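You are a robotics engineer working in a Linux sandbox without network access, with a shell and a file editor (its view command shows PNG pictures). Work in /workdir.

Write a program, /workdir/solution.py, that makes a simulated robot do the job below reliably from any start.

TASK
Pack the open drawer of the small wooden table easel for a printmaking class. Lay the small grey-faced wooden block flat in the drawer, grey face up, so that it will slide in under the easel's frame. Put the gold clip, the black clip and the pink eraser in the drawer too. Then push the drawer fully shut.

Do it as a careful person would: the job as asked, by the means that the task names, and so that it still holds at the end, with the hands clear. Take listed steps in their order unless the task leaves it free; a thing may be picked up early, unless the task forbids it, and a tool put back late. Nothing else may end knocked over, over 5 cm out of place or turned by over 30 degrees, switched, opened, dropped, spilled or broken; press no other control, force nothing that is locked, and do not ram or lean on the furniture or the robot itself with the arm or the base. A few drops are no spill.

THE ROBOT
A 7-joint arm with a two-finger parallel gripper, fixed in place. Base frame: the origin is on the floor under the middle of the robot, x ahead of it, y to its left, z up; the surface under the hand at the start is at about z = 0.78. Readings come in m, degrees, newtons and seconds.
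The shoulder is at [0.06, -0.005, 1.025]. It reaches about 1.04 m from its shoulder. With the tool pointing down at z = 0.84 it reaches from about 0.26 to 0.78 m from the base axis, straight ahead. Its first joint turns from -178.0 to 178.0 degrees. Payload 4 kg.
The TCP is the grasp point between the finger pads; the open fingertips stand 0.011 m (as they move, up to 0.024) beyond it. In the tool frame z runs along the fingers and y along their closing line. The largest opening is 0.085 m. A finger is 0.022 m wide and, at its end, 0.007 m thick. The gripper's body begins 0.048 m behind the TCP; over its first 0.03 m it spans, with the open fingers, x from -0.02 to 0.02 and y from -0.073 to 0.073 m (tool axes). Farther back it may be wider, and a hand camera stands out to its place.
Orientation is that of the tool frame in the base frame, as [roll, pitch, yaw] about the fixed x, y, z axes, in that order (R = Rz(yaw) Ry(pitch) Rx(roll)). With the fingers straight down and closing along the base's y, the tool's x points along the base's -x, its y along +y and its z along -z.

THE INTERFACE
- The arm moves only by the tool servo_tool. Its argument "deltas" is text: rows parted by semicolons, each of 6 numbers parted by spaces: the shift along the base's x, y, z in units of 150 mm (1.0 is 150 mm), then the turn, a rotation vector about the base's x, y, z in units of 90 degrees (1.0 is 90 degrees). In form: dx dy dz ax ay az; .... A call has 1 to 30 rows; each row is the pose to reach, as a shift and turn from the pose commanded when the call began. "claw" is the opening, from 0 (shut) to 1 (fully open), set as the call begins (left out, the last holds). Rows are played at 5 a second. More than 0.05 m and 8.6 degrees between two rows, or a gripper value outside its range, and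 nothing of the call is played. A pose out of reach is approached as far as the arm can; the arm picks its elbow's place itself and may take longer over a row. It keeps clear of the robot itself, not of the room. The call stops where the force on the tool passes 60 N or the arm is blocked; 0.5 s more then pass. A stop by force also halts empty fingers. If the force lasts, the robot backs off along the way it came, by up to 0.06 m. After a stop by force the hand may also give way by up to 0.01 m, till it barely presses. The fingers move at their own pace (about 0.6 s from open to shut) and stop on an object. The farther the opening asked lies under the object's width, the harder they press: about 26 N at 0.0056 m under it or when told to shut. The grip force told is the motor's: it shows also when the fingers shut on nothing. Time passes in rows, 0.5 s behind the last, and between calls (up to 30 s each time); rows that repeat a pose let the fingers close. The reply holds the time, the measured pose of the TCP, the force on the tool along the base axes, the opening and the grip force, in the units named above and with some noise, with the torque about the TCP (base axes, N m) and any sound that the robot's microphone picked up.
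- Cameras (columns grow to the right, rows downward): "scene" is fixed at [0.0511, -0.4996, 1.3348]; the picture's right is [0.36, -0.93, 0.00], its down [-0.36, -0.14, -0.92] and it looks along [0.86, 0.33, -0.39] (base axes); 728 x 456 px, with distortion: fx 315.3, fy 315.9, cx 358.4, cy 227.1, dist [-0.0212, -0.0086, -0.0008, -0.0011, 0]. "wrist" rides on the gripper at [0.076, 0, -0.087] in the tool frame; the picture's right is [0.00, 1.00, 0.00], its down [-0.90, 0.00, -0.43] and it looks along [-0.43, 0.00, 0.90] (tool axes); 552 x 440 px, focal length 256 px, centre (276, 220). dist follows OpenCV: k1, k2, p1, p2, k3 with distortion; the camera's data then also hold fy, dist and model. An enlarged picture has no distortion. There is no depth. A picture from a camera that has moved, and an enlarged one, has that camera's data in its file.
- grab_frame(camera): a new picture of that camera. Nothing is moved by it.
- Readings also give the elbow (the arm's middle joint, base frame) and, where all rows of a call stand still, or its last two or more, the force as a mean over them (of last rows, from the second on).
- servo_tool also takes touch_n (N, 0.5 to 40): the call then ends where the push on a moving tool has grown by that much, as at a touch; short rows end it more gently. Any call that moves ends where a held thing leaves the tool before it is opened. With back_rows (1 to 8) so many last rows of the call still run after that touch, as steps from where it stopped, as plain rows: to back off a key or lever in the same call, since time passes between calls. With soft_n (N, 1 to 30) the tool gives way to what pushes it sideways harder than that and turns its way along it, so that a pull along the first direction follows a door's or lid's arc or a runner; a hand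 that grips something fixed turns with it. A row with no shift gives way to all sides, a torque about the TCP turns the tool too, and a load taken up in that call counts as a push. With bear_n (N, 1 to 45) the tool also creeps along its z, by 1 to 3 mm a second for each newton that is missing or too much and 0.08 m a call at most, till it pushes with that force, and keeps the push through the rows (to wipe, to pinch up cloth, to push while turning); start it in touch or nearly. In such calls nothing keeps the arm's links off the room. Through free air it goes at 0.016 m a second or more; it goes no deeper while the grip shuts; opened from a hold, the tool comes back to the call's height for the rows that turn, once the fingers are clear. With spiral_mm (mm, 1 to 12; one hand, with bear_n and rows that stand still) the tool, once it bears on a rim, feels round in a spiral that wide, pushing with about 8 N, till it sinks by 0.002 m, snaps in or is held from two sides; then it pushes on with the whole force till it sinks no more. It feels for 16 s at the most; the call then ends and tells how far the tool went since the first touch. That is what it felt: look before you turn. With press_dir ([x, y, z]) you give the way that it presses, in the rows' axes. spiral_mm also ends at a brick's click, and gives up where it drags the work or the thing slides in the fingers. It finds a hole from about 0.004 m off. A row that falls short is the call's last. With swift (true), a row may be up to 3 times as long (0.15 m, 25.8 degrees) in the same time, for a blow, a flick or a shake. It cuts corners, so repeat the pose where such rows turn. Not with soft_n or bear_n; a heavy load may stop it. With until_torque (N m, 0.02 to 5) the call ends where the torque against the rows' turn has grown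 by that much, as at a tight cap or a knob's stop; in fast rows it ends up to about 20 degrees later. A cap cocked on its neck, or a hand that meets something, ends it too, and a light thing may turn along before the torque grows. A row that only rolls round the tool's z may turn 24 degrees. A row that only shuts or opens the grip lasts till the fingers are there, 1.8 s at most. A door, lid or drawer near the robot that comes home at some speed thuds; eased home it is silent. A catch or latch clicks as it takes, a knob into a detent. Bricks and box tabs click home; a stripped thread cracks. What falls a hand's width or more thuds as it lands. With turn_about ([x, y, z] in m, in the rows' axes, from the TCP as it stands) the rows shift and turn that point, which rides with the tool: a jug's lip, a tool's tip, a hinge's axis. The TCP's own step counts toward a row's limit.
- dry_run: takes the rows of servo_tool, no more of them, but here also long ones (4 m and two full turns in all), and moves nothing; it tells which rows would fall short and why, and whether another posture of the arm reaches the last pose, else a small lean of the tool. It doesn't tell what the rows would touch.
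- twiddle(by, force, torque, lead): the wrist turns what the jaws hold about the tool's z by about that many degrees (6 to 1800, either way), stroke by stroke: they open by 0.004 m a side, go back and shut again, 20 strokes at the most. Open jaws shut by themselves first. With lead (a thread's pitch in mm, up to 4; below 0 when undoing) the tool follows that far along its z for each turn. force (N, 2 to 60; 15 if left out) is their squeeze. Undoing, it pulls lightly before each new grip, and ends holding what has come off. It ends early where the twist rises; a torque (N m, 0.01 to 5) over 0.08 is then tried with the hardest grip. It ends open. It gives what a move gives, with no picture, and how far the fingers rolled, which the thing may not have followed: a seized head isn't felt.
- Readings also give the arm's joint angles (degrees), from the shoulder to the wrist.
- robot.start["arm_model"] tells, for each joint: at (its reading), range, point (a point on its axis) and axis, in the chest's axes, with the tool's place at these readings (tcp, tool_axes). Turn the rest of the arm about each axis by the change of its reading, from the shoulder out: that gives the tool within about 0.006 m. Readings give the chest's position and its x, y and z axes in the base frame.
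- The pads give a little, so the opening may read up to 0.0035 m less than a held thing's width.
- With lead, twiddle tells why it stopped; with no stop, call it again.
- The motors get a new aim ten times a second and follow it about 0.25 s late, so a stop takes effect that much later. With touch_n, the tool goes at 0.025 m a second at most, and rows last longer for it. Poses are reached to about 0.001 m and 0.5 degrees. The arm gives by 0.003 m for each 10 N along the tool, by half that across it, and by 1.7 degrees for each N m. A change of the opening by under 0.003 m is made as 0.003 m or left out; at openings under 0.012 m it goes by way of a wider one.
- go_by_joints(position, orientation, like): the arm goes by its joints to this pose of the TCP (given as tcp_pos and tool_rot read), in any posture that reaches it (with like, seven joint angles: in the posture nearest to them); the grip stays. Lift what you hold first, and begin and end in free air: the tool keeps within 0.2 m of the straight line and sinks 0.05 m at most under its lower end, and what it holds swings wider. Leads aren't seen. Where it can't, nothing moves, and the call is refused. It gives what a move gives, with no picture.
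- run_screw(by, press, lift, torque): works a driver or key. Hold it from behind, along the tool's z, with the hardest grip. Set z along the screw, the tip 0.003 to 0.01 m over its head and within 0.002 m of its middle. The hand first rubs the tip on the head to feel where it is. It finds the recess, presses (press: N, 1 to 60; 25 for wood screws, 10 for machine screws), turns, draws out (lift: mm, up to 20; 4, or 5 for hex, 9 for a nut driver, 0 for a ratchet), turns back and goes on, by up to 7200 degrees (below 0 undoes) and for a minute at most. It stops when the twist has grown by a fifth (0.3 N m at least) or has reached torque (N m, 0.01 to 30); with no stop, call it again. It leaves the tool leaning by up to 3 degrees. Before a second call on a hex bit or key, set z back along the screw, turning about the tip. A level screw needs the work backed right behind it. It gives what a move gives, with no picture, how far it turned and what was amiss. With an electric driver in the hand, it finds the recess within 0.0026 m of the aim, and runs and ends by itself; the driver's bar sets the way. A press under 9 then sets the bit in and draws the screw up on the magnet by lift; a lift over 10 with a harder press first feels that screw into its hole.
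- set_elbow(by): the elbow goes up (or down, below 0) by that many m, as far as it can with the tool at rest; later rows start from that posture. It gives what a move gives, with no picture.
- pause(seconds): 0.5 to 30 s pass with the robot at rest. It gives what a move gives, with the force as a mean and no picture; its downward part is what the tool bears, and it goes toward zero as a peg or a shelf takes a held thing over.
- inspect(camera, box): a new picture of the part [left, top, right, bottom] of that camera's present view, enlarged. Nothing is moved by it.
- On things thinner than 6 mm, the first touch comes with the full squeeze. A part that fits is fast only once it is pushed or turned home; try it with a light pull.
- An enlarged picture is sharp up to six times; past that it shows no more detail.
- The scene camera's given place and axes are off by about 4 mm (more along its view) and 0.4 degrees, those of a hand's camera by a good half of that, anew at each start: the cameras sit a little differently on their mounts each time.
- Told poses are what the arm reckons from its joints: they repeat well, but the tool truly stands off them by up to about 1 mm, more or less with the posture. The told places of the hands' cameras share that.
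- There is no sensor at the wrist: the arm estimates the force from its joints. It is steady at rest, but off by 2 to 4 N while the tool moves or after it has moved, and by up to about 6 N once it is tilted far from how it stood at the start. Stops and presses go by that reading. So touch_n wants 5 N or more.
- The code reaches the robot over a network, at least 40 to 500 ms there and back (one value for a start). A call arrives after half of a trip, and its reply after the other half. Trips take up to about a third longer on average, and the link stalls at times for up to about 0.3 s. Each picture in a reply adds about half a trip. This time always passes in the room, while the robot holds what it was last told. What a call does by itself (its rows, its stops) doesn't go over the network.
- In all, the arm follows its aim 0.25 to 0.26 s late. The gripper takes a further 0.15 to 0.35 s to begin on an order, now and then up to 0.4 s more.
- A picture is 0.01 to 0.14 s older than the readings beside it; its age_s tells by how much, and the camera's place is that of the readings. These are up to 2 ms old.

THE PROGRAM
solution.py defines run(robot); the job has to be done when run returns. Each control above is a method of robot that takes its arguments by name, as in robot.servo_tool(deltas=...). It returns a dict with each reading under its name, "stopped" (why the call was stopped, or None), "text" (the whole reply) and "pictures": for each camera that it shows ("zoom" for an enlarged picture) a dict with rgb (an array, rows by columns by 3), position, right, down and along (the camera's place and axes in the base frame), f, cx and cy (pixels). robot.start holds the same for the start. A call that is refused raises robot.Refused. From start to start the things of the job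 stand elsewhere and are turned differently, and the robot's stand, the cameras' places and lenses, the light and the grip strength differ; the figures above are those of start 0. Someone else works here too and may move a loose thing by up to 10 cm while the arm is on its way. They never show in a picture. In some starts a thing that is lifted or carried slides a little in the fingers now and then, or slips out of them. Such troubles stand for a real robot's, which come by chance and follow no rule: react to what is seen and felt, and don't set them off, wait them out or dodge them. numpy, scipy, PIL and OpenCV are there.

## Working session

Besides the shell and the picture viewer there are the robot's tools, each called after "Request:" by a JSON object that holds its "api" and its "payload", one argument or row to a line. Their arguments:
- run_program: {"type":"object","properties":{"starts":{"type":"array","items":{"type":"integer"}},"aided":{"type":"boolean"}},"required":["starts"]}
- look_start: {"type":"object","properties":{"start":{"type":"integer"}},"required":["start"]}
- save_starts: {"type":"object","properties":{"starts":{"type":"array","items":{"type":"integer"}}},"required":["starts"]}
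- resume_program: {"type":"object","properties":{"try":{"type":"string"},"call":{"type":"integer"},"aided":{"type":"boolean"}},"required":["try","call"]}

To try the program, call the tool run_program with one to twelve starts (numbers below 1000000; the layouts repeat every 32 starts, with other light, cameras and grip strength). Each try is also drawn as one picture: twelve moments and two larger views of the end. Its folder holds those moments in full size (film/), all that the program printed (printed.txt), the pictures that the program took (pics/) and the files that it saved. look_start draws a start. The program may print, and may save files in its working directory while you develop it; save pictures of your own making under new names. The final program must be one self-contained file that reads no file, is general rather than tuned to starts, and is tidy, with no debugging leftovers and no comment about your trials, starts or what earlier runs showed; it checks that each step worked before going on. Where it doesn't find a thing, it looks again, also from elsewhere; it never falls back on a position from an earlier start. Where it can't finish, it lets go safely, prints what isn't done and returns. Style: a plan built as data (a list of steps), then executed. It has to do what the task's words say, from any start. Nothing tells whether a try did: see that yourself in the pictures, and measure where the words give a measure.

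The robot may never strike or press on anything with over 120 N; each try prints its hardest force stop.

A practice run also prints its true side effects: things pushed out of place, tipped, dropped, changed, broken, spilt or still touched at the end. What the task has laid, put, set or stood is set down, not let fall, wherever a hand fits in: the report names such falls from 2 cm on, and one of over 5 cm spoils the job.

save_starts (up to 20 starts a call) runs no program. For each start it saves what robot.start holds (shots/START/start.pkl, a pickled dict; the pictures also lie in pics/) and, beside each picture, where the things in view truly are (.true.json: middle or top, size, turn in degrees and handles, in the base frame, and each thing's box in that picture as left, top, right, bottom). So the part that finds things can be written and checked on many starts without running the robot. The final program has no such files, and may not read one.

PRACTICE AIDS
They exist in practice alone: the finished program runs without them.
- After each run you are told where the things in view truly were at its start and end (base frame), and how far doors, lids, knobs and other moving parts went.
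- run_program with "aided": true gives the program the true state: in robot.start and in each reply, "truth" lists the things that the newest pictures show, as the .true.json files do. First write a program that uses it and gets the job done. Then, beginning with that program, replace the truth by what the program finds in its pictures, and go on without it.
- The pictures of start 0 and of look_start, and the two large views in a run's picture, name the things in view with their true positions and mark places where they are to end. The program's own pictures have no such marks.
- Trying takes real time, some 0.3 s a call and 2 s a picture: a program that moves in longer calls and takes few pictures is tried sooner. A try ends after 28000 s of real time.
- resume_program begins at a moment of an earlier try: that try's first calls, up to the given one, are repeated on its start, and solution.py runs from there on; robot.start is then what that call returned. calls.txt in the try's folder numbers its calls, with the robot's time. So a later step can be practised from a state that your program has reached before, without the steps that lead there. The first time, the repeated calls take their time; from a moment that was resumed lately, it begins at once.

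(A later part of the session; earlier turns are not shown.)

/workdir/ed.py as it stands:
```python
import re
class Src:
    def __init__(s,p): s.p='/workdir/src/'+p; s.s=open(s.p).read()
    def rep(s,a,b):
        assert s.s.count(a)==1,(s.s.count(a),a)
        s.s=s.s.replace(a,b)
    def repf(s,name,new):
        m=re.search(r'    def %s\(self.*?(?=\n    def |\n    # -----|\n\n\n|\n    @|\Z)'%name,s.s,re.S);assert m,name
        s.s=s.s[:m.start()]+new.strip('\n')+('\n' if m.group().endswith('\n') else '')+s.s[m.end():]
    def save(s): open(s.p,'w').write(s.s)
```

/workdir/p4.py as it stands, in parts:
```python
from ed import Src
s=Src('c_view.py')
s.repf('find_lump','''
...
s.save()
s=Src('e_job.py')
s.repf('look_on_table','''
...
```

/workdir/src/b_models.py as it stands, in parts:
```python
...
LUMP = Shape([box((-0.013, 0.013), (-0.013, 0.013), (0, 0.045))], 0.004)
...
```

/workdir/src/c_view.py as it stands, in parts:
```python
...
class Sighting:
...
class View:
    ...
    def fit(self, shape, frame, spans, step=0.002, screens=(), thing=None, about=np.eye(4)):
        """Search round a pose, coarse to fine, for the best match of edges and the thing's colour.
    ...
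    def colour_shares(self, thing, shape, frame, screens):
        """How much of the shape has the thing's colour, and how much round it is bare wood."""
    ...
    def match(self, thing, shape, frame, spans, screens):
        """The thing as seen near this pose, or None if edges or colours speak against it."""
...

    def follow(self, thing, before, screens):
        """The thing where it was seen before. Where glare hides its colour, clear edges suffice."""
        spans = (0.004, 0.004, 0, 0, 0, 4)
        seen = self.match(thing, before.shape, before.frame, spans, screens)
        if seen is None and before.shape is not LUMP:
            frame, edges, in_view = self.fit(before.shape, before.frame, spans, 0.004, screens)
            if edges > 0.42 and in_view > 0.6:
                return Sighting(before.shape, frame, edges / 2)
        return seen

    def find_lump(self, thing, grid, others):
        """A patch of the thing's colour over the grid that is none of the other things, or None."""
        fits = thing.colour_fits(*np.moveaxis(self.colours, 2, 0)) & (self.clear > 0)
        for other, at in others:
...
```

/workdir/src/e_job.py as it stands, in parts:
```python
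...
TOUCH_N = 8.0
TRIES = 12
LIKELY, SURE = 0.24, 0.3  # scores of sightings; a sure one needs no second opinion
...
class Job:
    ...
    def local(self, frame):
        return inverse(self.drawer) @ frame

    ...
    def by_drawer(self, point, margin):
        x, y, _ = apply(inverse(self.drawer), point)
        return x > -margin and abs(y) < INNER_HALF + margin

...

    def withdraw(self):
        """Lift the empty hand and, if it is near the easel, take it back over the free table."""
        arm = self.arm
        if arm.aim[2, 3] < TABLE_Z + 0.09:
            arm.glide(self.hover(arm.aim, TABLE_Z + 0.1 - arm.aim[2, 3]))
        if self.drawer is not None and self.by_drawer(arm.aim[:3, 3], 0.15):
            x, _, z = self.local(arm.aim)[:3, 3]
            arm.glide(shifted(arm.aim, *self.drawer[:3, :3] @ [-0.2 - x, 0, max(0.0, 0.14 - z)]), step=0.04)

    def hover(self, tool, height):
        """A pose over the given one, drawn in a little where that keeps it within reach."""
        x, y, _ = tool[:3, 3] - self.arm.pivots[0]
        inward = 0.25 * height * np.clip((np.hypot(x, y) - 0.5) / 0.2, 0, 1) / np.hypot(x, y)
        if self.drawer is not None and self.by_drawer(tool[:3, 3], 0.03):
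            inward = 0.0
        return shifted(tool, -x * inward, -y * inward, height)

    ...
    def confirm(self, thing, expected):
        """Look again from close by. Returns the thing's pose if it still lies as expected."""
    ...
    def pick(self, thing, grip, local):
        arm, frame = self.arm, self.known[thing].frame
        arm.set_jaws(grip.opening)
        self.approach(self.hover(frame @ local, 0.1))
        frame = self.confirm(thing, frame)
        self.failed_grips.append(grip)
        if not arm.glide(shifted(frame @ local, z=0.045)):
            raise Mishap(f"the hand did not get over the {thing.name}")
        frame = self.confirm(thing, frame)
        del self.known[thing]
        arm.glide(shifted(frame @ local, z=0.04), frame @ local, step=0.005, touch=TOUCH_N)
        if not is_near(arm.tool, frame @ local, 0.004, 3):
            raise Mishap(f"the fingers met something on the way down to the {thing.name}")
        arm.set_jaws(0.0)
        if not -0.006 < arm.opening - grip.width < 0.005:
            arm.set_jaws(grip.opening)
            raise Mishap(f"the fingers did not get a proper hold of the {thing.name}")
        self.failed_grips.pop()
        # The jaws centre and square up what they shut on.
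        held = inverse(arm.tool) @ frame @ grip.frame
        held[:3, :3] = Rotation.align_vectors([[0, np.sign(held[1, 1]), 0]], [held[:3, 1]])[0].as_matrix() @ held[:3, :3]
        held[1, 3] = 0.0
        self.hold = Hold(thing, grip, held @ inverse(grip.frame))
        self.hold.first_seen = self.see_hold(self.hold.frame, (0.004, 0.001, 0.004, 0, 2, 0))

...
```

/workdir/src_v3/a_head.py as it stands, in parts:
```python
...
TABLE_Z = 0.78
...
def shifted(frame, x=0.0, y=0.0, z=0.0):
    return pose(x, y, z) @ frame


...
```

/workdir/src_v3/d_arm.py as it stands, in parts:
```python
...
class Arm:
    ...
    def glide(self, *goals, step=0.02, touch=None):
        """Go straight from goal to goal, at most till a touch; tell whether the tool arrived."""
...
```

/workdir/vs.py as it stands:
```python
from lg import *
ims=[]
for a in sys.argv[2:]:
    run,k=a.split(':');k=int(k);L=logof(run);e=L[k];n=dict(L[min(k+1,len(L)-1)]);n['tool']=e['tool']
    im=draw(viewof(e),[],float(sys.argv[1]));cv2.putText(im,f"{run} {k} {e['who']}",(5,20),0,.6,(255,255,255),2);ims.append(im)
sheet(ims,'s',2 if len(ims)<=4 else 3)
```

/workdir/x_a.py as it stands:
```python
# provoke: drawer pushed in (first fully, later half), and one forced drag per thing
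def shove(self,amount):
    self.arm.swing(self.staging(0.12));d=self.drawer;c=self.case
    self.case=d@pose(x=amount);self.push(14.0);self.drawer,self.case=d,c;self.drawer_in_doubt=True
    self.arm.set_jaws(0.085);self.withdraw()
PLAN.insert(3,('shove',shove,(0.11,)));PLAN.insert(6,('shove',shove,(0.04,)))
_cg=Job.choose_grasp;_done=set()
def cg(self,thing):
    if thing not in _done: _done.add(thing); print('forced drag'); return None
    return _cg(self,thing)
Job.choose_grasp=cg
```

Request:
{"api": "run_program", "payload": {
  "starts": [35,37,41],
  "aided": true
}}

```text
start 35: the program ran to its end; ended at 634 s after 321 calls; force stops 0; side effects: none; picture: runs/016_start35/film.png
truly, at the start (base frame, m): lino block middle [0.335, -0.134, 0.789], turned -55.0 degrees; table easel drawer compartment top [0.805, -0.015, 0.791], turned -90.0 degrees; drawing board clip middle [0.385, 0.621, 0.785], turned 50.0 degrees; drawing board clip middle [0.37, 0.446, 0.785], turned -16.0 degrees; eraser middle [0.482, -0.141, 0.786], turned 107.0 degrees; table easel drawer middle [0.809, -0.015, 0.802], slid to 0.11 (shut 0.0, open 0.12)
truly, at the end (base frame, m): lino block middle [0.921, -0.015, 0.8], turned 180.0 degrees; table easel drawer compartment top [0.915, -0.015, 0.791], turned -90.0 degrees; drawing board clip middle [0.908, 0.057, 0.796], turned 89.0 degrees; eraser middle [0.854, -0.015, 0.797], turned 90.0 degrees; table easel drawer middle [0.919, -0.015, 0.802], slid to 0.0 (shut 0.0, open 0.12); round brush middle [0.782, 0.211, 0.861], turned 145.0 degrees; round brush middle [0.8, 0.195, 0.855], turned -179.0 degrees; board clip jaw middle [0.871, -0.087, 0.801], turned to -0.0 degrees (shut 0.0, open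 28.0); round brush middle [0.793, 0.202, 0.852], turned -169.0 degrees; table easel middle [0.914, -0.015, 0.99], turned -90.0 degrees; round brush middle [0.783, 0.231, 0.859], turned 168.0 degrees; canvas panel middle [0.899, -0.003, 1.041], turned -90.0 degrees; round brush middle [0.823, 0.207, 0.854], turned 162.0 degrees; sketchbook middle [0.709, -0.288, 0.818], turned -101.0 degrees; art book middle [0.704, -0.286, 0.803], turned -103.0 degrees; round brush middle [0.793, 0.239, 0.855], turned 160.0 degrees
truly, parts that move: table easel drawer slides from 0 (shut) to 120 (open) mm: 110 at the start, -0 to 110 on the way, 0 at the end; board clip jaw turns from 0 (shut) to 28 (open) degrees: -0 at the start, -0 to -0 on the way, -0 at the end; board clip jaw turns from 0 (shut) to 28 (open) degrees: -0 at the start, -0 to -0 on the way, -0 at the end; desk first upper drawer slides from 0 (shut) to 336 (open) mm: 0 at the start, 0 to 0 on the way, 0 at the end; desk first lower drawer slides from 0 (shut) to 336 (open) mm: 0 at the start, 0 to 0 on the way, 0 at the end; board clip jaw turns from 0 (shut) to 28 (open) degrees: -0 at the start, -0 to -0 on the way, -0 at the end; desk second upper drawer slides from 0 (shut) to 336 (open) mm: 0 at the start, 0 to 0 on the way, 0 at the end; desk second lower drawer slides from 0 (shut) to 336 (open) mm: 0 at the start, 0 to 0 on the way, 0 at the end
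provoked drop block -0.02
The block hangs askew in the fingers; trying again
provoked drop gold clip 0.0
provoked drop black clip 0.008
The black clip hangs askew in the fingers; trying again
provoked drop eraser 0.004
  FALLBACK 66 eraser 0.47 [0.88 0.99] instead of (0.7163 -0.0135 0.8040 y90.0 s0.0)
Done: push the drawer shut

start 37: the program ran to its end; ended at 655 s after 310 calls; force stops 0; side effects: none; picture: runs/016_start37/film.png
truly, at the start (base frame, m): lino block middle [0.396, 0.019, 0.789], turned -87.0 degrees; table easel drawer compartment top [0.805, 0.035, 0.791], turned -90.0 degrees; drawing board clip middle [0.296, 0.458, 0.785], turned 95.0 degrees; drawing board clip middle [0.603, 0.486, 0.785], turned 51.0 degrees; eraser middle [0.45, -0.123, 0.786], turned -131.0 degrees; table easel drawer middle [0.809, 0.035, 0.802], slid to 0.11 (shut 0.0, open 0.12); sketchbook middle [0.709, -0.238, 0.818], turned -101.0 degrees; art book middle [0.704, -0.236, 0.803], turned -103.0 degrees; desk second upper drawer middle [0.435, -0.268, 0.717], slid to 0.0 (shut 0.0, open 0.336); sketchbook middle [0.707, -0.236, 0.786], turned -101.0 degrees; pochade box clasp middle [0.797, -0.401, 0.845], turned to -0.0 degrees (shut 0.0, open 90.0); desk second lower drawer middle [0.435, -0.268, 0.652], slid to 0.0 (shut 0.0, open 0.336)
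truly, at the end (base frame, m): lino block middle [0.923, 0.034, 0.8], turned 0.0 degrees; table easel drawer compartment top [0.917, 0.035, 0.791], turned -90.0 degrees; drawing board clip middle [0.906, -0.037, 0.796], turned 90.0 degrees; eraser middle [0.858, 0.035, 0.797], turned -90.0 degrees; table easel drawer middle [0.921, 0.035, 0.802], slid to 0.0 (shut 0.0, open 0.12); round brush middle [0.8, 0.245, 0.855], turned -179.0 degrees; round brush middle [0.782, 0.261, 0.861], turned 145.0 degrees; board clip jaw middle [0.874, 0.104, 0.801], turned to -0.0 degrees (shut 0.0, open 28.0); round brush middle [0.793, 0.252, 0.852], turned -169.0 degrees; table easel middle [0.916, 0.035, 0.99], turned -90.0 degrees; round brush middle [0.783, 0.281, 0.859], turned 168.0 degrees; canvas panel middle [0.901, 0.047, 1.041], turned -90.0 degrees; round brush middle [0.823, 0.257, 0.854], turned 162.0 degrees; sketchbook middle [0.709, -0.238, 0.818], turned -101.0 degrees; art book middle [0.704, -0.236, 0.803], turned -103.0 degrees; round brush middle [0.793, 0.289, 0.855], turned 160.0 degrees
truly, parts that move: table easel drawer slides from 0 (shut) to 120 (open) mm: 110 at the start, 0 to 110 on the way, 0 at the end; desk second upper drawer slides from 0 (shut) to 336 (open) mm: 0 at the start, 0 to 0 on the way, 0 at the end; pochade box clasp turns from 0 (shut) to 90 (open) degrees: -0 at the start, -0 to -0 on the way, -0 at the end; desk second lower drawer slides from 0 (shut) to 336 (open) mm: 0 at the start, 0 to 0 on the way, 0 at the end; board clip jaw turns from 0 (shut) to 28 (open) degrees: -0 at the start, -0 to -0 on the way, -0 at the end; board clip jaw turns from 0 (shut) to 28 (open) degrees: -0 at the start, -0 to -0 on the way, -0 at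 the end; desk first upper drawer slides from 0 (shut) to 336 (open) mm: 0 at the start, 0 to 0 on the way, 0 at the end; desk first lower drawer slides from 0 (shut) to 336 (open) mm: 0 at the start, 0 to 0 on the way, 0 at the end
The block lies elsewhere than expected; trying again
provoked drop block 0.02
provoked drop gold clip 0.012
provoked drop black clip -0.01
The black clip hangs askew in the fingers; trying again
provoked drop eraser 0.0
The eraser hangs askew in the fingers; trying again
Done: push the drawer shut

start 41: the program ran to its end; ended at 778 s after 395 calls; force stops 0; side effects: none; picture: runs/016_start41/film.png
truly, at the start (base frame, m): lino block middle [0.51, 0.075, 0.789], turned 65.0 degrees; table easel drawer compartment top [0.855, -0.065, 0.791], turned -90.0 degrees; drawing board clip middle [0.478, 0.376, 0.785], turned -171.0 degrees; drawing board clip middle [0.585, 0.218, 0.785], turned 71.0 degrees; eraser middle [0.364, -0.259, 0.786], turned 156.0 degrees; table easel drawer middle [0.859, -0.065, 0.802], slid to 0.11 (shut 0.0, open 0.12); desk second upper drawer middle [0.485, -0.369, 0.717], slid to 0.0 (shut 0.0, open 0.336)
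truly, at the end (base frame, m): lino block middle [0.973, -0.067, 0.8], turned 0.0 degrees; table easel drawer compartment top [0.965, -0.065, 0.791], turned -90.0 degrees; drawing board clip middle [0.956, 0.003, 0.796], turned 90.0 degrees; drawing board clip middle [0.957, -0.141, 0.796], turned 90.0 degrees; eraser middle [0.906, -0.067, 0.797], turned 90.0 degrees; table easel drawer middle [0.969, -0.065, 0.802], slid to 0.0 (shut 0.0, open 0.12); round brush middle [0.85, 0.145, 0.855], turned -179.0 degrees; round brush middle [0.832, 0.161, 0.861], turned 145.0 degrees; round brush middle [0.843, 0.152, 0.852], turned -169.0 degrees; table easel middle [0.964, -0.065, 0.99], turned -90.0 degrees; round brush middle [0.833, 0.181, 0.859], turned 168.0 degrees; canvas panel middle [0.949, -0.053, 1.041], turned -90.0 degrees; sketchbook middle [0.759, -0.338, 0.818], turned -101.0 degrees; art book middle [0.754, -0.336, 0.803], turned -103.0 degrees; round brush middle [0.872, 0.157, 0.854], turned 162.0 degrees; sketchbook middle [0.757, -0.336, 0.786], turned -101.0 degrees
truly, parts that move: table easel drawer slides from 0 (shut) to 120 (open) mm: 110 at the start, -0 to 110 on the way, 0 at the end; desk second upper drawer slides from 0 (shut) to 336 (open) mm: 0 at the start, 0 to 0 on the way, 0 at the end; board clip jaw turns from 0 (shut) to 28 (open) degrees: -0 at the start, -0 to -0 on the way, -0 at the end; board clip jaw turns from 0 (shut) to 28 (open) degrees: -0 at the start, -0 to -0 on the way, -0 at the end; desk first upper drawer slides from 0 (shut) to 336 (open) mm: 0 at the start, 0 to 0 on the way, 0 at the end; board clip jaw turns from 0 (shut) to 28 (open) degrees: -0 at the start, -0 to -0 on the way, -0 at the end; desk first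 lower drawer slides from 0 (shut) to 336 (open) mm: 0 at the start, 0 to 0 on the way, 0 at the end; desk second lower drawer slides from 0 (shut) to 336 (open) mm: 0 at the start, 0 to 0 on the way, 0 at the end
provoked drop block 0.0
The block hangs askew in the fingers; trying again
provoked drop gold clip -0.006
The gold clip hangs askew in the fingers; trying again
provoked drop black clip 0.02
The eraser lies elsewhere than expected; trying again
  FALLBACK 75 eraser 0.35 [0.5 1. ] instead of None
The eraser is not where it was; trying again
provoked drop eraser -0.012
Done: push the drawer shut
```

```bash
cd /workdir && grep -v '   mv' runs/016_start41/log.txt | cut -c1-170 | awk '/provoked drop gold/{p=1} p' | grep -v '^  look' | head -40; grep -B8 -A10 FALLBACK runs/016_start41/log.txt | grep -v '   mv' | cut -c1-170; python3 vs.py 1.3 016_start41:74 016_start41:75 016_start41:76 016_start35:66
```

```text
provoked drop gold clip -0.006
The gold clip slipped out of the fingers; trying again
  view_drawer ('(0.7664 -0.0667 0.7800 y-0.0 s0.0)', np.float64(0.1108), False, [([[0.765, -0.065, 0.798]], 0.1099)])
  find gold clip ('(0.7416 -0.1015 0.7886 y-68.9 s31.9)', 0.31) ([0.738, -0.099, 0.795], 28.0, 28) 2.9s
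  spot gold clip ('(0.7416 -0.1015 0.7886 y-68.9 s31.9)', 0.31) ([0.738, -0.099, 0.795], 28.0, 28)
  choose_grasp (0.0236, 0.055, array([180.,   8., 180.]))
  spot gold clip ('(0.7405 -0.0992 0.7878 y-69.4 s31.9)', 0.37) ([0.738, -0.099, 0.795], 28.0, 28)
  spot gold clip ('(0.7416 -0.0996 0.7885 y-69.4 s31.9)', 0.29) ([0.738, -0.099, 0.795], 28.0, 28)
  see_hold ('gold clip', 0.39, 'd=[1 0 1] tilt 31 (32)')
The gold clip hangs askew in the fingers; trying again
  find gold clip ('(0.6121 -0.0674 0.7800 y0.6 s0.0)', 0.36) ([0.61, -0.066, 0.785], 90.0, 0) 0.7s
  spot gold clip ('(0.6121 -0.0674 0.7800 y0.6 s0.0)', 0.36) ([0.61, -0.066, 0.785], 90.0, 0)
  view_drawer ('(0.7666 -0.0667 0.7800 y0.1 s0.0)', np.float64(0.1105), False, [([[0.765, -0.065, 0.798]], 0.1099)])
  choose_grasp (0.0236, 0.055, array([180.,  25., 180.]))
  spot gold clip ('(0.6116 -0.0667 0.7800 y0.0 s0.0)', 0.34) ([0.61, -0.066, 0.785], 90.0, 0)
  spot gold clip ('(0.6106 -0.0662 0.7800 y0.0 s0.0)', 0.37) ([0.61, -0.066, 0.785], 90.0, 0)
  see_hold ('gold clip', 0.62, 'd=[-1  0  0] tilt 0 (0)')
The gold clip slipped out of the fingers; trying again
  find gold clip ('(0.6026 -0.0676 0.7800 y0.6 s0.0)', 0.36) ([0.602, -0.067, 0.785], 90.0, 0) 0.4s
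  spot gold clip ('(0.6026 -0.0676 0.7800 y0.6 s0.0)', 0.36) ([0.602, -0.067, 0.785], 90.0, 0)
  choose_grasp (0.0236, 0.055, array([180.,  25., 180.]))
  spot gold clip ('(0.6026 -0.0671 0.7800 y-0.6 s0.0)', 0.34) ([0.602, -0.067, 0.785], 90.0, 0)
  spot gold clip ('(0.6029 -0.0666 0.7800 y0.6 s0.0)', 0.37) ([0.602, -0.067, 0.785], 90.0, 0)
  see_hold ('gold clip', 0.64, 'd=[-1  0  0] tilt 0 (0)')
  choose_spot (array([0.066 , 0.07  , 0.0198]), 'gap', 0.1105)
The gold clip slipped out of the fingers; trying again
  find gold clip ('(0.6378 -0.0576 0.7800 y-4.2 s0.0)', 0.37) ([0.637, -0.057, 0.785], 85.0, 0) 0.7s
  spot gold clip ('(0.6378 -0.0576 0.7800 y-4.2 s0.0)', 0.37) ([0.637, -0.057, 0.785], 85.0, 0)
  choose_grasp (0.0236, 0.055, array([180.,  25., 180.]))
  spot gold clip ('(0.6388 -0.0570 0.7800 y-6.0 s0.0)', 0.34) ([0.637, -0.057, 0.785], 85.0, 0)
  spot gold clip ('(0.6379 -0.0566 0.7800 y-4.8 s0.0)', 0.33) ([0.637, -0.057, 0.785], 85.0, 0)
  see_hold ('gold clip', 0.59, 'd=[-1 -1  0] tilt 0 (0)')
The gold clip slipped out of the fingers; trying again
  find gold clip ('(0.5970 -0.0662 0.7800 y-2.4 s0.0)', 0.35) ([0.597, -0.065, 0.785], 88.0, 0) 0.4s
  spot gold clip ('(0.5970 -0.0662 0.7800 y-2.4 s0.0)', 0.35) ([0.597, -0.065, 0.785], 88.0, 0)
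  choose_grasp (0.0236, 0.055, array([180.,  25., 180.]))
  spot gold clip ('(0.5986 -0.0655 0.7800 y-3.0 s0.0)', 0.36) ([0.597, -0.065, 0.785], 88.0, 0)
  spot gold clip ('(0.5976 -0.0650 0.7800 y-1.8 s0.0)', 0.33) ([0.597, -0.065, 0.785], 88.0, 0)
  see_hold ('gold clip', 0.64, 'd=[-1  0  0] tilt 0 (0)')
The gold clip slipped out of the fingers; trying again
  spot eraser ('(0.3642 -0.2638 0.7800 y-23.4 s0.0)', 0.15) ([0.364, -0.259, 0.786], 156.0, 0)
The eraser lies elsewhere than expected; trying again
  choose_grasp (0.05, 0.075, array([-180.,   25.,  -90.]))
  look 75 spot_near
  find eraser None ([0.364, -0.259, 0.786], 156.0, 0) 0.6s
  spot eraser None ([0.364, -0.259, 0.786], 156.0, 0)
  FALLBACK 75 eraser 0.35 [0.5 1. ] instead of None
The eraser is not where it was; trying again
  look 76 spot_near
  find eraser ('(0.3621 -0.2606 0.7800 y156.5 s0.0)', 0.41) ([0.364, -0.259, 0.786], 156.0, 0) 0.6s
  spot eraser ('(0.3621 -0.2606 0.7800 y156.5 s0.0)', 0.41) ([0.364, -0.259, 0.786], 156.0, 0)
  choose_grasp (0.05, 0.075, array([180.,  25.,  90.]))
  look 77 spot_near
```

View /workdir/v/s.png

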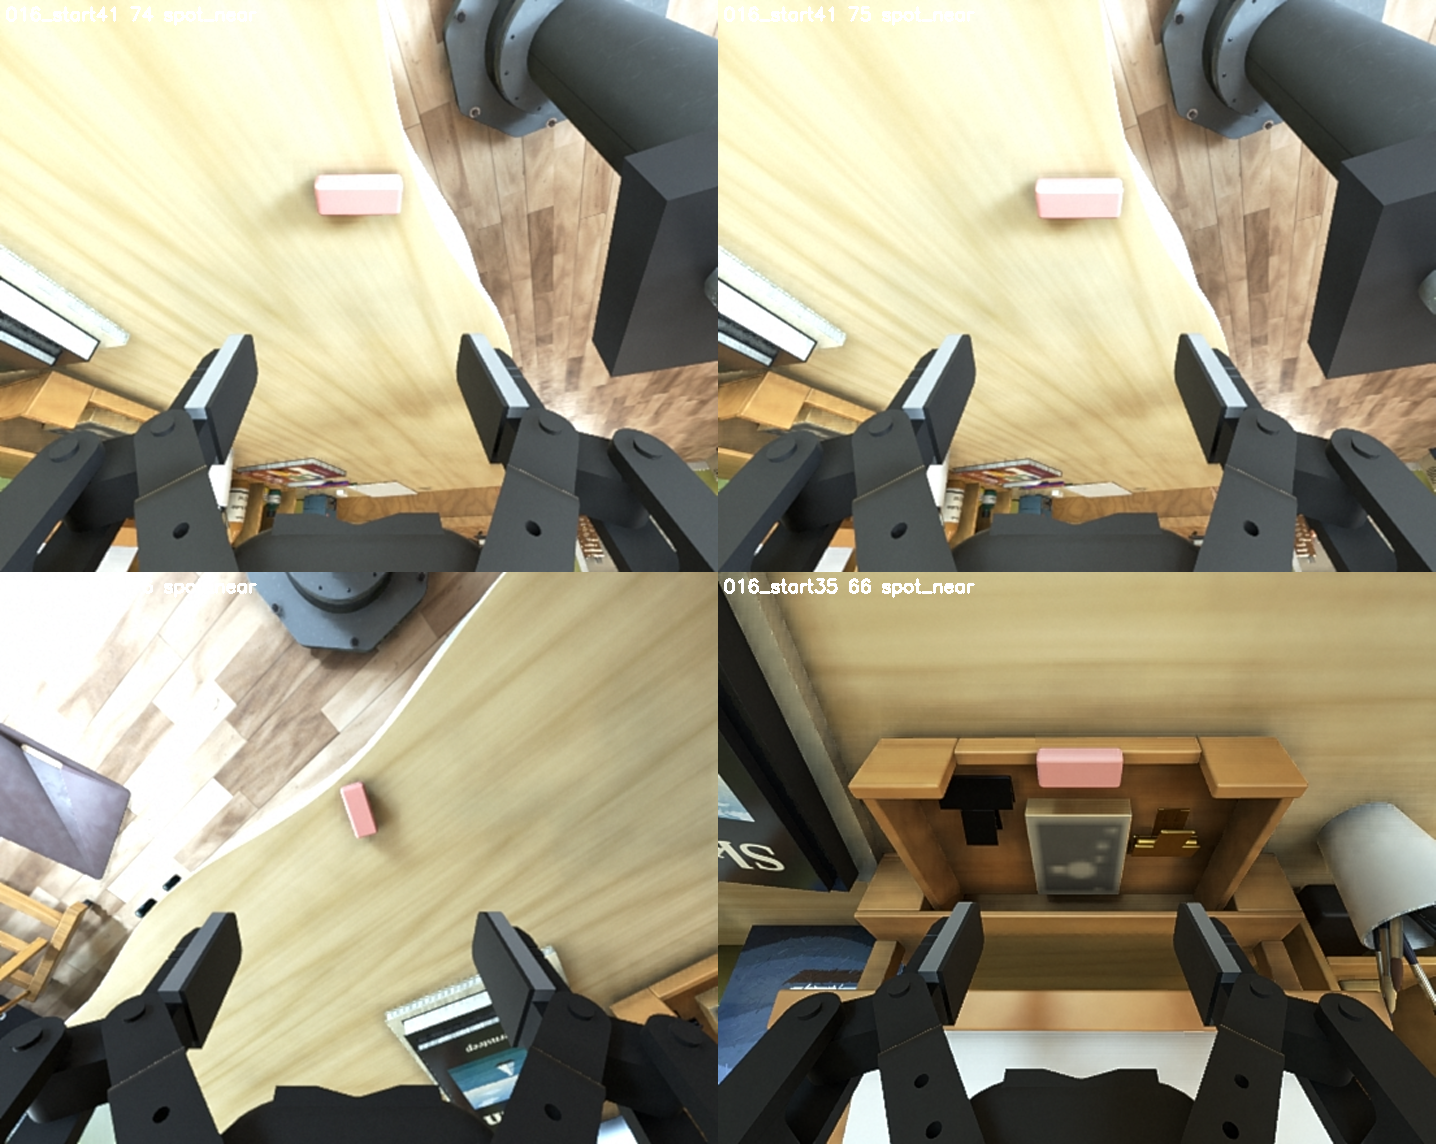

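```bash
cd /workdir && for d in runs/01[1-6]*; do echo -n "$d: "; grep -E '^(The|provoked)' $d/log.txt | sed -E 's/The (gold clip|black clip|block|eraser) (slipped|has slid|hangs|lies|is not).*/\1:\2/; s/provoked.*/P/' | uniq -c | awk '{$1=$1"x"; printf "%s; ",$0}'; echo; done
```

```text
runs/011_start14: 1x black clip:lies; 1x eraser:lies; 
runs/011_start6: 
runs/011_start7: 1x gold clip:slipped; 2x black clip:slipped; 1x The black clip met something on its way down; trying again; 1x The way out of the drawer was blocked; 
runs/011_start8: 2x block:lies; 
runs/012_start35: 
runs/012_start36: 
runs/012_start37: 
runs/012_start38: 
runs/012_start41: 
runs/012_start42: 
runs/012_start43: 
runs/012_start44: 
runs/012_start45: 
runs/012_start47: 
runs/013_start38: 
runs/013_start44: 
runs/014_start36: 
runs/014_start38: 
runs/015_start35: 1x P; 1x block:slipped; 1x block:hangs; 1x P; 1x gold clip:slipped; 11x gold clip:is not; 
runs/015_start37: 1x block:slipped; 1x P; 2x block:slipped; 1x P; 1x gold clip:slipped; 1x P; 1x black clip:slipped; 1x black clip:hangs; 1x black clip:has slid; 1x eraser:slipped; 1x P; 1x eraser:slipped; 
runs/015_start41: 1x P; 1x block:slipped; 1x block:hangs; 1x P; 1x gold clip:slipped; 
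runs/016_start35: 1x P; 1x block:slipped; 1x block:hangs; 1x P; 1x gold clip:slipped; 1x P; 1x black clip:slipped; 1x black clip:hangs; 1x P; 1x eraser:slipped; 
runs/016_start37: 1x block:lies; 1x P; 1x block:slipped; 1x P; 1x gold clip:slipped; 1x P; 1x black clip:slipped; 1x black clip:hangs; 1x black clip:slipped; 1x P; 1x eraser:slipped; 1x eraser:hangs; 
runs/016_start41: 1x P; 1x block:slipped; 1x block:hangs; 1x P; 1x gold clip:slipped; 1x gold clip:hangs; 5x gold clip:slipped; 1x P; 2x black clip:slipped; 1x eraser:lies; 1x eraser:is not; 1x P; 1x eraser:slipped; 
```

```bash
cd /workdir && awk '/gold clip hangs askew/{p=1} p' runs/016_start41/log.txt | grep -vE '^  (look|spot|find|choose_grasp)' | sed -E 's/q=\[[^]]*\]//' | cut -c1-200 | head -120
```

```text
The gold clip hangs askew in the fingers; trying again
   mv t=279 (0.5764 -0.0667 0.8622) err 0.2mm 0.3d w=0.0240 F=[-1.7, 0.2, -0.8]  
   mv t=280 (0.5901 -0.0667 0.8622) err 0.5mm 0.3d w=0.0240 F=[-2.0, -2.4, -1.0]  
   mv t=284 (0.5901 -0.0667 0.8172) err 0.5mm 0.3d w=0.0240 F=[-0.3, -1.1, 0.6]  
   mv t=286 (0.5901 -0.0667 0.8172) err 0.4mm 0.2d w=0.0297 F=[-1.2, 0.2, 1.4]  
   mv t=287 (0.5901 -0.0667 0.8472) err 0.4mm 0.2d w=0.0297 F=[-2.3, -1.5, -2.1]  
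   mv t=289 (0.5887 -0.0666 0.8800) err 0.7mm 0.2d w=0.0297 F=[-1.8, -1.1, -1.6]  
   mv t=291 (0.5887 -0.0666 0.8800) err 0.5mm 0.2d w=0.0851 F=[-1.8, -1.0, -1.6]  
   mv t=300 (0.5910 -0.0646 1.0000) err 0.6mm 0.3d w=0.0851 F=[-0.9, -0.6, -0.7]  
   mv t=305 (0.5664 -0.0667 0.9400) err 0.4mm 0.2d w=0.0851 F=[0.0, 0.0, 0.6]  
   mv t=307 (0.7871 -0.0665 0.9500) err 0.6mm 0.2d w=0.0851 F=[-2.0, -1.3, -0.4]  
  view_drawer ('(0.7666 -0.0667 0.7800 y0.1 s0.0)', np.float64(0.1105), False, [([[0.765, -0.065, 0.798]], 0.1099)])
   mv t=310 (0.5666 -0.0670 0.9500) err 0.5mm 0.2d w=0.0851 F=[-1.0, -1.3, 0.2]  
   mv t=312 (0.5666 -0.0670 0.9500) err 0.2mm 0.2d w=0.0552 F=[-1.1, -1.3, 0.3]  
   mv t=314 (0.5839 -0.0672 0.9109) err 0.3mm 0.4d w=0.0552 F=[0.8, -2.2, -1.8]  
   mv t=315 (0.5874 -0.0667 0.8559) err 0.5mm 0.2d w=0.0552 F=[-0.6, -2.7, 0.7]  
   mv t=319 (0.5864 -0.0662 0.8109) err 0.5mm 0.2d w=0.0552 F=[-2.6, -1.8, 0.3]  
   mv t=321 (0.5864 -0.0662 0.8109) err 0.2mm 0.2d w=0.0240 F=[-2.6, -1.8, 0.1]  
  see_hold ('gold clip', 0.62, 'd=[-1  0  0] tilt 0 (0)')
   mv t=323 (0.5847 -0.0660 0.8549) err 11.2mm 0.1d w=0.0000 F=[-2.1, -1.0, -1.2]  NOT stopped in row 4: the held thing left the tool; the commanded pose is now the measured one
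   mv t=324 (0.5851 -0.0663 0.8437) err 0.1mm 0.1d w=0.0000 F=[-2.0, -0.9, -1.0]  
The gold clip slipped out of the fingers; trying again
   mv t=326 (0.5838 -0.0661 0.8800) err 0.3mm 0.0d w=0.0000 F=[-2.6, -0.8, 0.1]  
   mv t=328 (0.5838 -0.0661 0.8800) err 0.5mm 0.1d w=0.0851 F=[-2.7, -0.8, 0.1]  
   mv t=332 (0.5896 -0.0638 1.0000) err 0.6mm 0.3d w=0.0851 F=[0.3, -1.3, -0.4]  
   mv t=334 (0.5896 -0.0638 1.0000) err 0.6mm 0.4d w=0.0552 F=[-0.2, -0.6, -1.1]  
   mv t=338 (0.5756 -0.0675 0.9109) err 0.7mm 0.1d w=0.0552 F=[-0.6, -0.6, 0.1]  
   mv t=340 (0.5784 -0.0669 0.8559) err 0.4mm 0.4d w=0.0552 F=[-3.0, -2.4, -0.5]  
   mv t=343 (0.5787 -0.0669 0.8109) err 0.4mm 0.1d w=0.0552 F=[-3.0, -2.5, -0.2]  
   mv t=345 (0.5787 -0.0669 0.8109) err 0.3mm 0.1d w=0.0240 F=[-3.1, -2.7, -0.2]  
  see_hold ('gold clip', 0.64, 'd=[-1  0  0] tilt 0 (0)')
   mv t=348 (0.5774 -0.0667 0.8547) err 0.3mm 0.1d w=0.0240 F=[-2.6, -1.6, -1.3]  
   mv t=349 (0.5766 -0.0672 0.8547) err 0.3mm 0.1d w=0.0240 F=[-0.3, -1.4, -1.1]  
   mv t=350 (0.5766 -0.0672 0.8547) err 0.2mm 0.3d w=0.0240 F=[-0.3, -1.3, -1.1]  
   mv t=351 (0.5766 -0.0672 0.8547) err 0.2mm 0.1d w=0.0240 F=[-1.5, -3.7, -0.5]  
   mv t=352 (0.5766 -0.0672 0.8547) err 0.2mm 0.2d w=0.0240 F=[-1.0, -1.4, -0.5]  
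  choose_spot (array([0.066 , 0.07  , 0.0198]), 'gap', 0.1105)
   mv t=354 (0.6912 -0.0569 0.8547) err 33.1mm 0.4d w=0.0000 F=[-0.8, -3.0, -0.1]  NOT stopped in row 5: the held thing left the tool; the commanded pose is now the measured one
   mv t=356 (0.6581 -0.0588 0.8540) err 0.6mm 0.1d w=0.0000 F=[-1.9, -2.2, -0.8]  
The gold clip slipped out of the fingers; trying again
   mv t=357 (0.6548 -0.0585 0.8800) err 0.2mm 0.1d w=0.0000 F=[-2.2, -2.0, 0.6]  
   mv t=358 (0.5666 -0.0587 0.9200) err 0.5mm 0.2d w=0.0000 F=[-0.7, -2.2, 0.5]  
   mv t=361 (0.5666 -0.0587 0.9200) err 0.2mm 0.1d w=0.0851 F=[-0.7, -2.0, 0.4]  
   mv t=364 (0.6574 -0.0562 1.0000) err 0.6mm 0.3d w=0.0851 F=[-1.4, -0.4, -0.5]  
   mv t=367 (0.6574 -0.0562 1.0000) err 0.6mm 0.3d w=0.0552 F=[-1.5, -0.5, -0.4]  
   mv t=371 (0.6066 -0.0552 0.9109) err 0.3mm 0.2d w=0.0552 F=[-0.9, -2.1, 0.4]  
   mv t=373 (0.6147 -0.0544 0.8559) err 0.8mm 0.4d w=0.0552 F=[-1.0, -2.8, -0.2]  
   mv t=376 (0.6137 -0.0546 0.8109) err 0.5mm 0.2d w=0.0552 F=[-1.2, -0.9, 1.3]  
   mv t=378 (0.6137 -0.0546 0.8109) err 0.5mm 0.2d w=0.0240 F=[-1.8, -0.9, 1.1]  
  see_hold ('gold clip', 0.59, 'd=[-1 -1  0] tilt 0 (0)')
   mv t=380 (0.6106 -0.0543 0.8549) err 0.4mm 0.2d w=0.0240 F=[0.0, -1.4, -0.4]  
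   mv t=382 (0.5766 -0.0672 0.8549) err 0.3mm 0.2d w=0.0240 F=[0.3, 0.9, 0.5]  
   mv t=383 (0.5766 -0.0672 0.8547) err 0.3mm 0.2d w=0.0240 F=[-1.5, -1.8, 1.4]  
   mv t=384 (0.5766 -0.0672 0.8547) err 0.5mm 0.3d w=0.0000 F=[-1.1, -0.6, 0.2]  NOT stopped in row 2: the held thing left the tool; the commanded pose is now the measured one
   mv t=386 (0.5764 -0.0673 0.8551) err 0.1mm 0.0d w=0.0000 F=[-1.1, -0.6, 0.1]  
The gold clip slipped out of the fingers; trying again
   mv t=387 (0.5758 -0.0672 0.8800) err 0.5mm 0.0d w=0.0000 F=[-0.9, -0.8, -1.9]  
   mv t=389 (0.5758 -0.0672 0.8800) err 0.6mm 0.0d w=0.0851 F=[-0.8, -0.8, -2.0]  
   mv t=393 (0.5812 -0.0649 1.0000) err 0.7mm 0.2d w=0.0851 F=[-1.8, -0.4, -1.2]  
   mv t=396 (0.5812 -0.0649 1.0000) err 0.5mm 0.2d w=0.0552 F=[-1.8, -0.6, -1.1]  
   mv t=399 (0.5707 -0.0649 0.9109) err 0.4mm 0.2d w=0.0552 F=[0.2, -0.8, 0.5]  
   mv t=401 (0.5744 -0.0642 0.8559) err 0.9mm 0.1d w=0.0552 F=[-0.4, -0.8, -0.4]  
   mv t=404 (0.5734 -0.0642 0.8109) err 0.8mm 0.2d w=0.0552 F=[-1.1, -2.5, 1.5]  
   mv t=407 (0.5734 -0.0642 0.8109) err 0.5mm 0.2d w=0.0240 F=[-0.9, -2.5, 1.3]  
  see_hold ('gold clip', 0.64, 'd=[-1  0  0] tilt 0 (0)')
   mv t=409 (0.5724 -0.0641 0.8547) err 0.3mm 0.3d w=0.0000 F=[-1.4, -1.6, -0.8]  NOT stopped in row 6: the held thing left the tool; the commanded pose is now the measured one
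   mv t=410 (0.5722 -0.0640 0.8549) err 0.1mm 0.0d w=0.0000 F=[-1.3, -1.6, -1.0]  
The gold clip slipped out of the fingers; trying again
   mv t=412 (0.5717 -0.0639 0.8800) err 0.4mm 0.1d w=0.0000 F=[-0.3, -1.4, 0.0]  
   mv t=414 (0.5717 -0.0639 0.8800) err 0.4mm 0.0d w=0.0851 F=[-0.3, -1.4, 0.1]  
   mv t=418 (0.5770 -0.0626 1.0000) err 0.2mm 0.1d w=0.0851 F=[-1.2, -0.4, 0.3]  
   mv t=421 (0.5770 -0.0626 1.0000) err 0.3mm 0.0d w=0.0552 F=[-1.0, -0.2, 0.6]  
   mv t=424 (0.5648 -0.0655 0.9109) err 0.4mm 0.3d w=0.0552 F=[0.1, -2.0, -0.3]  
   mv t=426 (0.5665 -0.0641 0.8559) err 0.7mm 0.2d w=0.0552 F=[-1.1, -1.7, -1.5]  
   mv t=429 (0.5656 -0.0646 0.8109) err 0.4mm 0.3d w=0.0552 F=[-1.8, -3.2, -0.6]  
   mv t=432 (0.5656 -0.0646 0.8109) err 0.4mm 0.3d w=0.0240 F=[-1.9, -3.3, -0.4]  
  see_hold ('gold clip', 0.63, 'd=[-1  0  0] tilt 0 (0)')
   mv t=434 (0.5650 -0.0646 0.8551) err 0.5mm 0.1d w=0.0240 F=[0.5, -1.1, 1.1]  
   mv t=435 (0.5766 -0.0672 0.8551) err 0.5mm 0.2d w=0.0240 F=[-0.7, -1.6, 1.0]  
   mv t=436 (0.5766 -0.0672 0.8551) err 0.4mm 0.2d w=0.0240 F=[-1.8, -1.8, -0.3]  
   mv t=437 (0.5766 -0.0672 0.8551) err 0.4mm 0.2d w=0.0240 F=[-1.5, -2.5, 1.2]  
   mv t=439 (0.5766 -0.0672 0.8551) err 0.2mm 0.2d w=0.0000 F=[-1.9, -1.3, -0.9]  
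The gold clip slipped out of the fingers; trying again
   mv t=439 (0.5760 -0.0671 0.8800) err 21.3mm 0.3d w=0.0000 F=[-0.2, -1.7, -0.4]  NOT stopped in row 1: the held thing left the tool; the commanded pose is now the measured one
   mv t=442 (0.5763 -0.0671 0.8587) err 0.5mm 0.1d w=0.0851 F=[-1.2, -2.5, 0.1]  
   mv t=445 (0.5808 -0.0647 1.0000) err 0.1mm 0.2d w=0.0851 F=[-1.2, -0.3, -1.7]  
   mv t=448 (0.5808 -0.0647 1.0000) err 0.2mm 0.2d w=0.0552 F=[-1.1, -0.2, -1.8]  
   mv t=452 (0.5641 -0.0735 0.9109) err 0.4mm 0.3d w=0.0552 F=[0.0, -3.9, -0.1]  
   mv t=453 (0.5663 -0.0728 0.8559) err 0.8mm 0.2d w=0.0552 F=[-0.6, -1.5, -2.0]  
   mv t=457 (0.5651 -0.0732 0.8109) err 0.3mm 0.2d w=0.0552 F=[0.2, -2.5, -2.5]  
   mv t=459 (0.5651 -0.0732 0.8109) err 0.3mm 0.2d w=0.0240 F=[0.3, -2.6, -2.8]  
  see_hold ('gold clip', 0.64, 'd=[-1 -1  0] tilt 0 (0)')
   mv t=461 (0.5646 -0.0731 0.8553) err 0.5mm 0.2d w=0.0240 F=[-0.6, -1.6, -1.1]  
   mv t=463 (0.5766 -0.0672 0.8553) err 0.1mm 0.2d w=0.0240 F=[0.0, -1.8, -0.3]  
   mv t=464 (0.5766 -0.0672 0.8551) err 0.3mm 0.3d w=0.0240 F=[-1.0, -2.8, 1.2]  
   mv t=465 (0.5766 -0.0672 0.8551) err 0.2mm 0.4d w=0.0240 F=[0.3, -0.7, -0.9]  
   mv t=466 (0.5766 -0.0672 0.8551) err 0.3mm 0.4d w=0.0240 F=[-2.0, -1.6, 0.2]  
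  choose_spot (array([0.066 , 0.07  , 0.0202]), 'gap', 0.1105)
   mv t=469 (0.6909 -0.0569 0.8551) err 0.5mm 0.3d w=0.0240 F=[-2.3, -2.0, 0.3]  
  see_hold ('gold clip', 0.6, 'd=[-2  0 -1] tilt 0 (0)')
   mv t=476 (0.8223 -0.0474 0.8491) err 0.4mm 0.3d w=0.0240 F=[-1.4, -1.5, 0.5]  
   mv t=479 (0.8222 0.0034 0.8491 ) err 0.3mm 0.3d w=0.0240 F=[-1.1, -2.2, 0.3]  
   mv t=482 (0.8222 0.0034 0.8211 ) err 1.3mm 0.3d w=0.0240 F=[-2.0, -2.1, 2.4]  
   mv t=484 (0.8222 0.0034 0.8211 ) err 0.2mm 0.3d w=0.0299 F=[-1.7, -0.8, -0.5]  
   mv t=486 (0.8222 0.0034 0.8511 ) err 0.2mm 0.3d w=0.0299 F=[-0.2, -0.4, 0.5]  
   mv t=488 (0.7871 -0.0665 0.9500) err 0.3mm 0.2d w=0.0299 F=[-2.2, -1.5, -1.9]  
  view_drawer ('(0.7671 -0.0670 0.7800 y-0.0 s0.0)', np.float64(0.11), False, [([[0.765, -0.065, 0.798]], 0.1099)])
   mv t=490 (0.5671 -0.0665 0.9500) err 0.7mm 0.2d w=0.0299 F=[-0.7, -2.9, -0.4]  
Done: put the gold clip in the drawer
   mv t=492 (0.5671 -0.0665 0.9500) err 0.6mm 0.2d w=0.0548 F=[-0.6, -3.1, -0.2]  
   mv t=496 (0.5572 0.2206 0.9109 ) err 0.4mm 0.2d w=0.0548 F=[-0.4, -2.7, 1.0]  
   mv t=498 (0.5623 0.2252 0.8559 ) err 0.8mm 0.3d w=0.0548 F=[-0.6, -1.4, 0.0]  
   mv t=502 (0.5627 0.2253 0.8109 ) err 0.9mm 0.3d w=0.0548 F=[-0.1, -1.6, 0.7]  
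   mv t=504 (0.5627 0.2253 0.8109 ) err 0.4mm 0.1d w=0.0240 F=[0.4, -1.9, 0.3]  
  see_hold ('black clip', 0.43, 'd=[-1  0  0] tilt 0 (0)')
   mv t=506 (0.5601 0.2242 0.8547 ) err 0.2mm 0.1d w=0.0240 F=[-0.1, -2.0, -1.6]  
   mv t=508 (0.5771 0.0530 0.8547 ) err 0.2mm 0.2d w=0.0240 F=[-1.1, -1.1, 0.5]  
   mv t=510 (0.5771 0.0530 0.8547 ) err 0.8mm 0.3d w=0.0240 F=[0.2, -2.5, -0.5]  
   mv t=511 (0.5771 0.0530 0.8547 ) err 0.6mm 0.2d w=0.0240 F=[-1.0, -3.2, -1.5]  
  choose_spot (array([ 0.066 , -0.072 ,  0.0198]), 'gap', 0.11)
```

```bash
cd /workdir && cat > p5.py <<'E'
from ed import Src
s=Src('c_view.py')
s.repf('follow','''
    def follow(self, thing, before, screens):
        """The thing where it was seen before. Where glare hides its colour, clear edges make up for it."""
        shape, spans = before.shape, (0.004, 0.004, 0, 0, 0, 4)
        if shape is LUMP:
            return None
        seen = self.match(thing, shape, before.frame, spans, screens)
        if seen is None:
            frame, edges, in_view = self.fit(shape, before.frame, spans, 0.004, screens)
            if in_view > 0.6 and edges * (1 + self.colour_shares(thing, shape, frame, screens)[0]) > 0.44:
                return Sighting(shape, frame, edges / 2)
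        return seen
''')
s.save()
s=Src('e_job.py')
s.rep('TRIES = 12','TRIES = 16')
s.repf('withdraw','''
    def withdraw(self):
        """Lift the empty hand and, if it is near the easel, take it back over the free table."""
        arm = self.arm
        for _ in range(2):  # the first move after a slip may be cut short
            if arm.aim[2, 3] < TABLE_Z + 0.09:
                arm.glide(self.hover(arm.aim, TABLE_Z + 0.1 - arm.aim[2, 3]))
        if self.drawer is not None and self.by_drawer(arm.aim[:3, 3], 0.15):
            x, _, z = self.local(arm.aim)[:3, 3]
            arm.glide(shifted(arm.aim, *self.drawer[:3, :3] @ [-0.2 - x, 0, max(0.0, 0.14 - z)]), step=0.04)
''')
s.rep('''        frame = self.confirm(thing, frame)
        self.failed_grips.append(grip)
''','''        self.failed_grips.append(grip)
        frame = self.confirm(thing, frame)
''')
s.save()
E
python3 p5.py; sed -i 's/^PLAN.insert(3,(.shove.*//' x_a.py; cat x_a.py | tail -5; ./build.sh dev x_a.py
```

```text
_cg=Job.choose_grasp;_done=set()
def cg(self,thing):
    if thing not in _done: _done.add(thing); print('forced drag'); return None
    return _cg(self,thing)
Job.choose_grasp=cg
```

Request:
{"api": "run_program", "payload": {
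  "starts": [36,13],
  "aided": true
}}

```text
start 36: the program ran to its end; ended at 370 s after 154 calls; force stops 0; side effects: none; picture: runs/017_start36/film.png
truly, at the start (base frame, m): lino block middle [0.449, 0.041, 0.789], turned 133.0 degrees; table easel drawer compartment top [0.855, -0.015, 0.791], turned -90.0 degrees; drawing board clip middle [0.567, 0.515, 0.785], turned -28.0 degrees; drawing board clip middle [0.547, 0.328, 0.785], turned -111.0 degrees; eraser middle [0.49, -0.293, 0.786], turned 94.0 degrees; table easel drawer middle [0.859, -0.015, 0.802], slid to 0.11 (shut 0.0, open 0.12)
truly, at the end (base frame, m): lino block middle [0.975, -0.016, 0.8], turned 0.0 degrees; table easel drawer compartment top [0.965, -0.015, 0.791], turned -90.0 degrees; drawing board clip middle [0.929, 0.056, 0.796], turned -91.0 degrees; drawing board clip middle [0.928, -0.088, 0.796], turned -91.0 degrees; eraser middle [0.906, -0.016, 0.797], turned 89.0 degrees; table easel drawer middle [0.969, -0.015, 0.802], slid to 0.0 (shut 0.0, open 0.12); round brush middle [0.832, 0.211, 0.861], turned 145.0 degrees; round brush middle [0.85, 0.195, 0.855], turned -179.0 degrees; board clip jaw middle [0.922, -0.088, 0.801], turned to -0.0 degrees (shut 0.0, open 28.0); round brush middle [0.843, 0.202, 0.852], turned -169.0 degrees; board clip jaw middle [0.923, 0.056, 0.801], turned to -0.0 degrees (shut 0.0, open 28.0); table easel middle [0.964, -0.015, 0.99], turned -90.0 degrees; round brush middle [0.833, 0.231, 0.859], turned 168.0 degrees; canvas panel middle [0.949, -0.003, 1.041], turned -90.0 degrees; sketchbook middle [0.759, -0.288, 0.818], turned -101.0 degrees; round brush middle [0.873, 0.207, 0.854], turned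 162.0 degrees
truly, parts that move: table easel drawer slides from 0 (shut) to 120 (open) mm: 110 at the start, -0 to 110 on the way, 0 at the end; board clip jaw turns from 0 (shut) to 28 (open) degrees: -0 at the start, -0 to -0 on the way, -0 at the end; board clip jaw turns from 0 (shut) to 28 (open) degrees: -0 at the start, -0 to -0 on the way, -0 at the end; board clip jaw turns from 0 (shut) to 28 (open) degrees: -0 at the start, -0 to -0 on the way, -0 at the end; desk first upper drawer slides from 0 (shut) to 336 (open) mm: 0 at the start, 0 to 0 on the way, 0 at the end; desk second upper drawer slides from 0 (shut) to 336 (open) mm: 0 at the start, 0 to 0 on the way, 0 at the end; desk first lower drawer slides from 0 (shut) to 336 (open) mm: 0 at the start, 0 to 0 on the way, 0 at the end; desk second lower drawer slides from 0 (shut) to 336 (open) mm: 0 at the start, 0 to 0 on the way, 0 at the end
forced drag
forced drag
forced drag
forced drag
Done: push the drawer shut

start 13: the program ran to its end; ended at 457 s after 182 calls; force stops 0; side effects: none; picture: runs/017_start13/film.png
truly, at the start (base frame, m): lino block middle [0.321, -0.101, 0.789], turned 14.0 degrees; table easel drawer compartment top [0.805, 0.035, 0.791], turned -90.0 degrees; drawing board clip middle [0.531, 0.542, 0.785], turned -111.0 degrees; drawing board clip middle [0.435, 0.239, 0.785], turned -22.0 degrees; eraser middle [0.482, 0.015, 0.786], turned -138.0 degrees; table easel drawer middle [0.809, 0.035, 0.802], slid to 0.11 (shut 0.0, open 0.12); desk second upper drawer middle [0.435, -0.268, 0.717], slid to 0.0 (shut 0.0, open 0.336); sketchbook middle [0.709, -0.238, 0.818], turned -101.0 degrees; art book middle [0.704, -0.236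, 0.803], turned -103.0 degrees; sketchbook middle [0.707, -0.236, 0.786], turned -101.0 degrees; desk second lower drawer middle [0.435, -0.268, 0.652], slid to 0.0 (shut 0.0, open 0.336); pochade box clasp middle [0.797, -0.401, 0.845], turned to -0.0 degrees (shut 0.0, open 90.0)
truly, at the end (base frame, m): lino block middle [0.922, 0.034, 0.8], turned 180.0 degrees; table easel drawer compartment top [0.915, 0.035, 0.791], turned -90.0 degrees; drawing board clip middle [0.88, 0.106, 0.796], turned -90.0 degrees; eraser middle [0.856, 0.035, 0.797], turned 90.0 degrees; table easel drawer middle [0.919, 0.035, 0.802], slid to 0.0 (shut 0.0, open 0.12); round brush middle [0.782, 0.261, 0.861], turned 145.0 degrees; round brush middle [0.8, 0.246, 0.855], turned -179.0 degrees; board clip jaw middle [0.871, -0.038, 0.801], turned to -0.0 degrees (shut 0.0, open 28.0); round brush middle [0.793, 0.252, 0.852], turned -169.0 degrees; board clip jaw middle [0.873, 0.106, 0.801], turned to -0.0 degrees (shut 0.0, open 28.0); table easel middle [0.914, 0.035, 0.99], turned -90.0 degrees; round brush middle [0.783, 0.281, 0.859], turned 168.0 degrees; canvas panel middle [0.899, 0.047, 1.041], turned -90.0 degrees; sketchbook middle [0.709, -0.238, 0.818], turned -101.0 degrees; round brush middle [0.823, 0.257, 0.854], turned 162.0 degrees; art book middle [0.704, -0.236, 0.803], turned -103.0 degrees
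truly, parts that move: table easel drawer slides from 0 (shut) to 120 (open) mm: 110 at the start, -0 to 110 on the way, 0 at the end; desk second upper drawer slides from 0 (shut) to 336 (open) mm: 0 at the start, 0 to 0 on the way, 0 at the end; desk second lower drawer slides from 0 (shut) to 336 (open) mm: 0 at the start, 0 to 0 on the way, 0 at the end; pochade box clasp turns from 0 (shut) to 90 (open) degrees: -0 at the start, -0 to -0 on the way, -0 at the end; board clip jaw turns from 0 (shut) to 28 (open) degrees: -0 at the start, -0 to -0 on the way, -0 at the end; board clip jaw turns from 0 (shut) to 28 (open) degrees: -0 at the start, -0 to -0 on the way, -0 at the end; board clip jaw turns from 0 (shut) to 28 (open) degrees: -0 at the start, -0 to -0 on the way, -0 at the end; desk first upper drawer slides from 0 (shut) to 336 (open) mm: 0 at the start, 0 to 0 on the way, 0 at the end
forced drag
forced drag
forced drag
forced drag
Done: push the drawer shut
```

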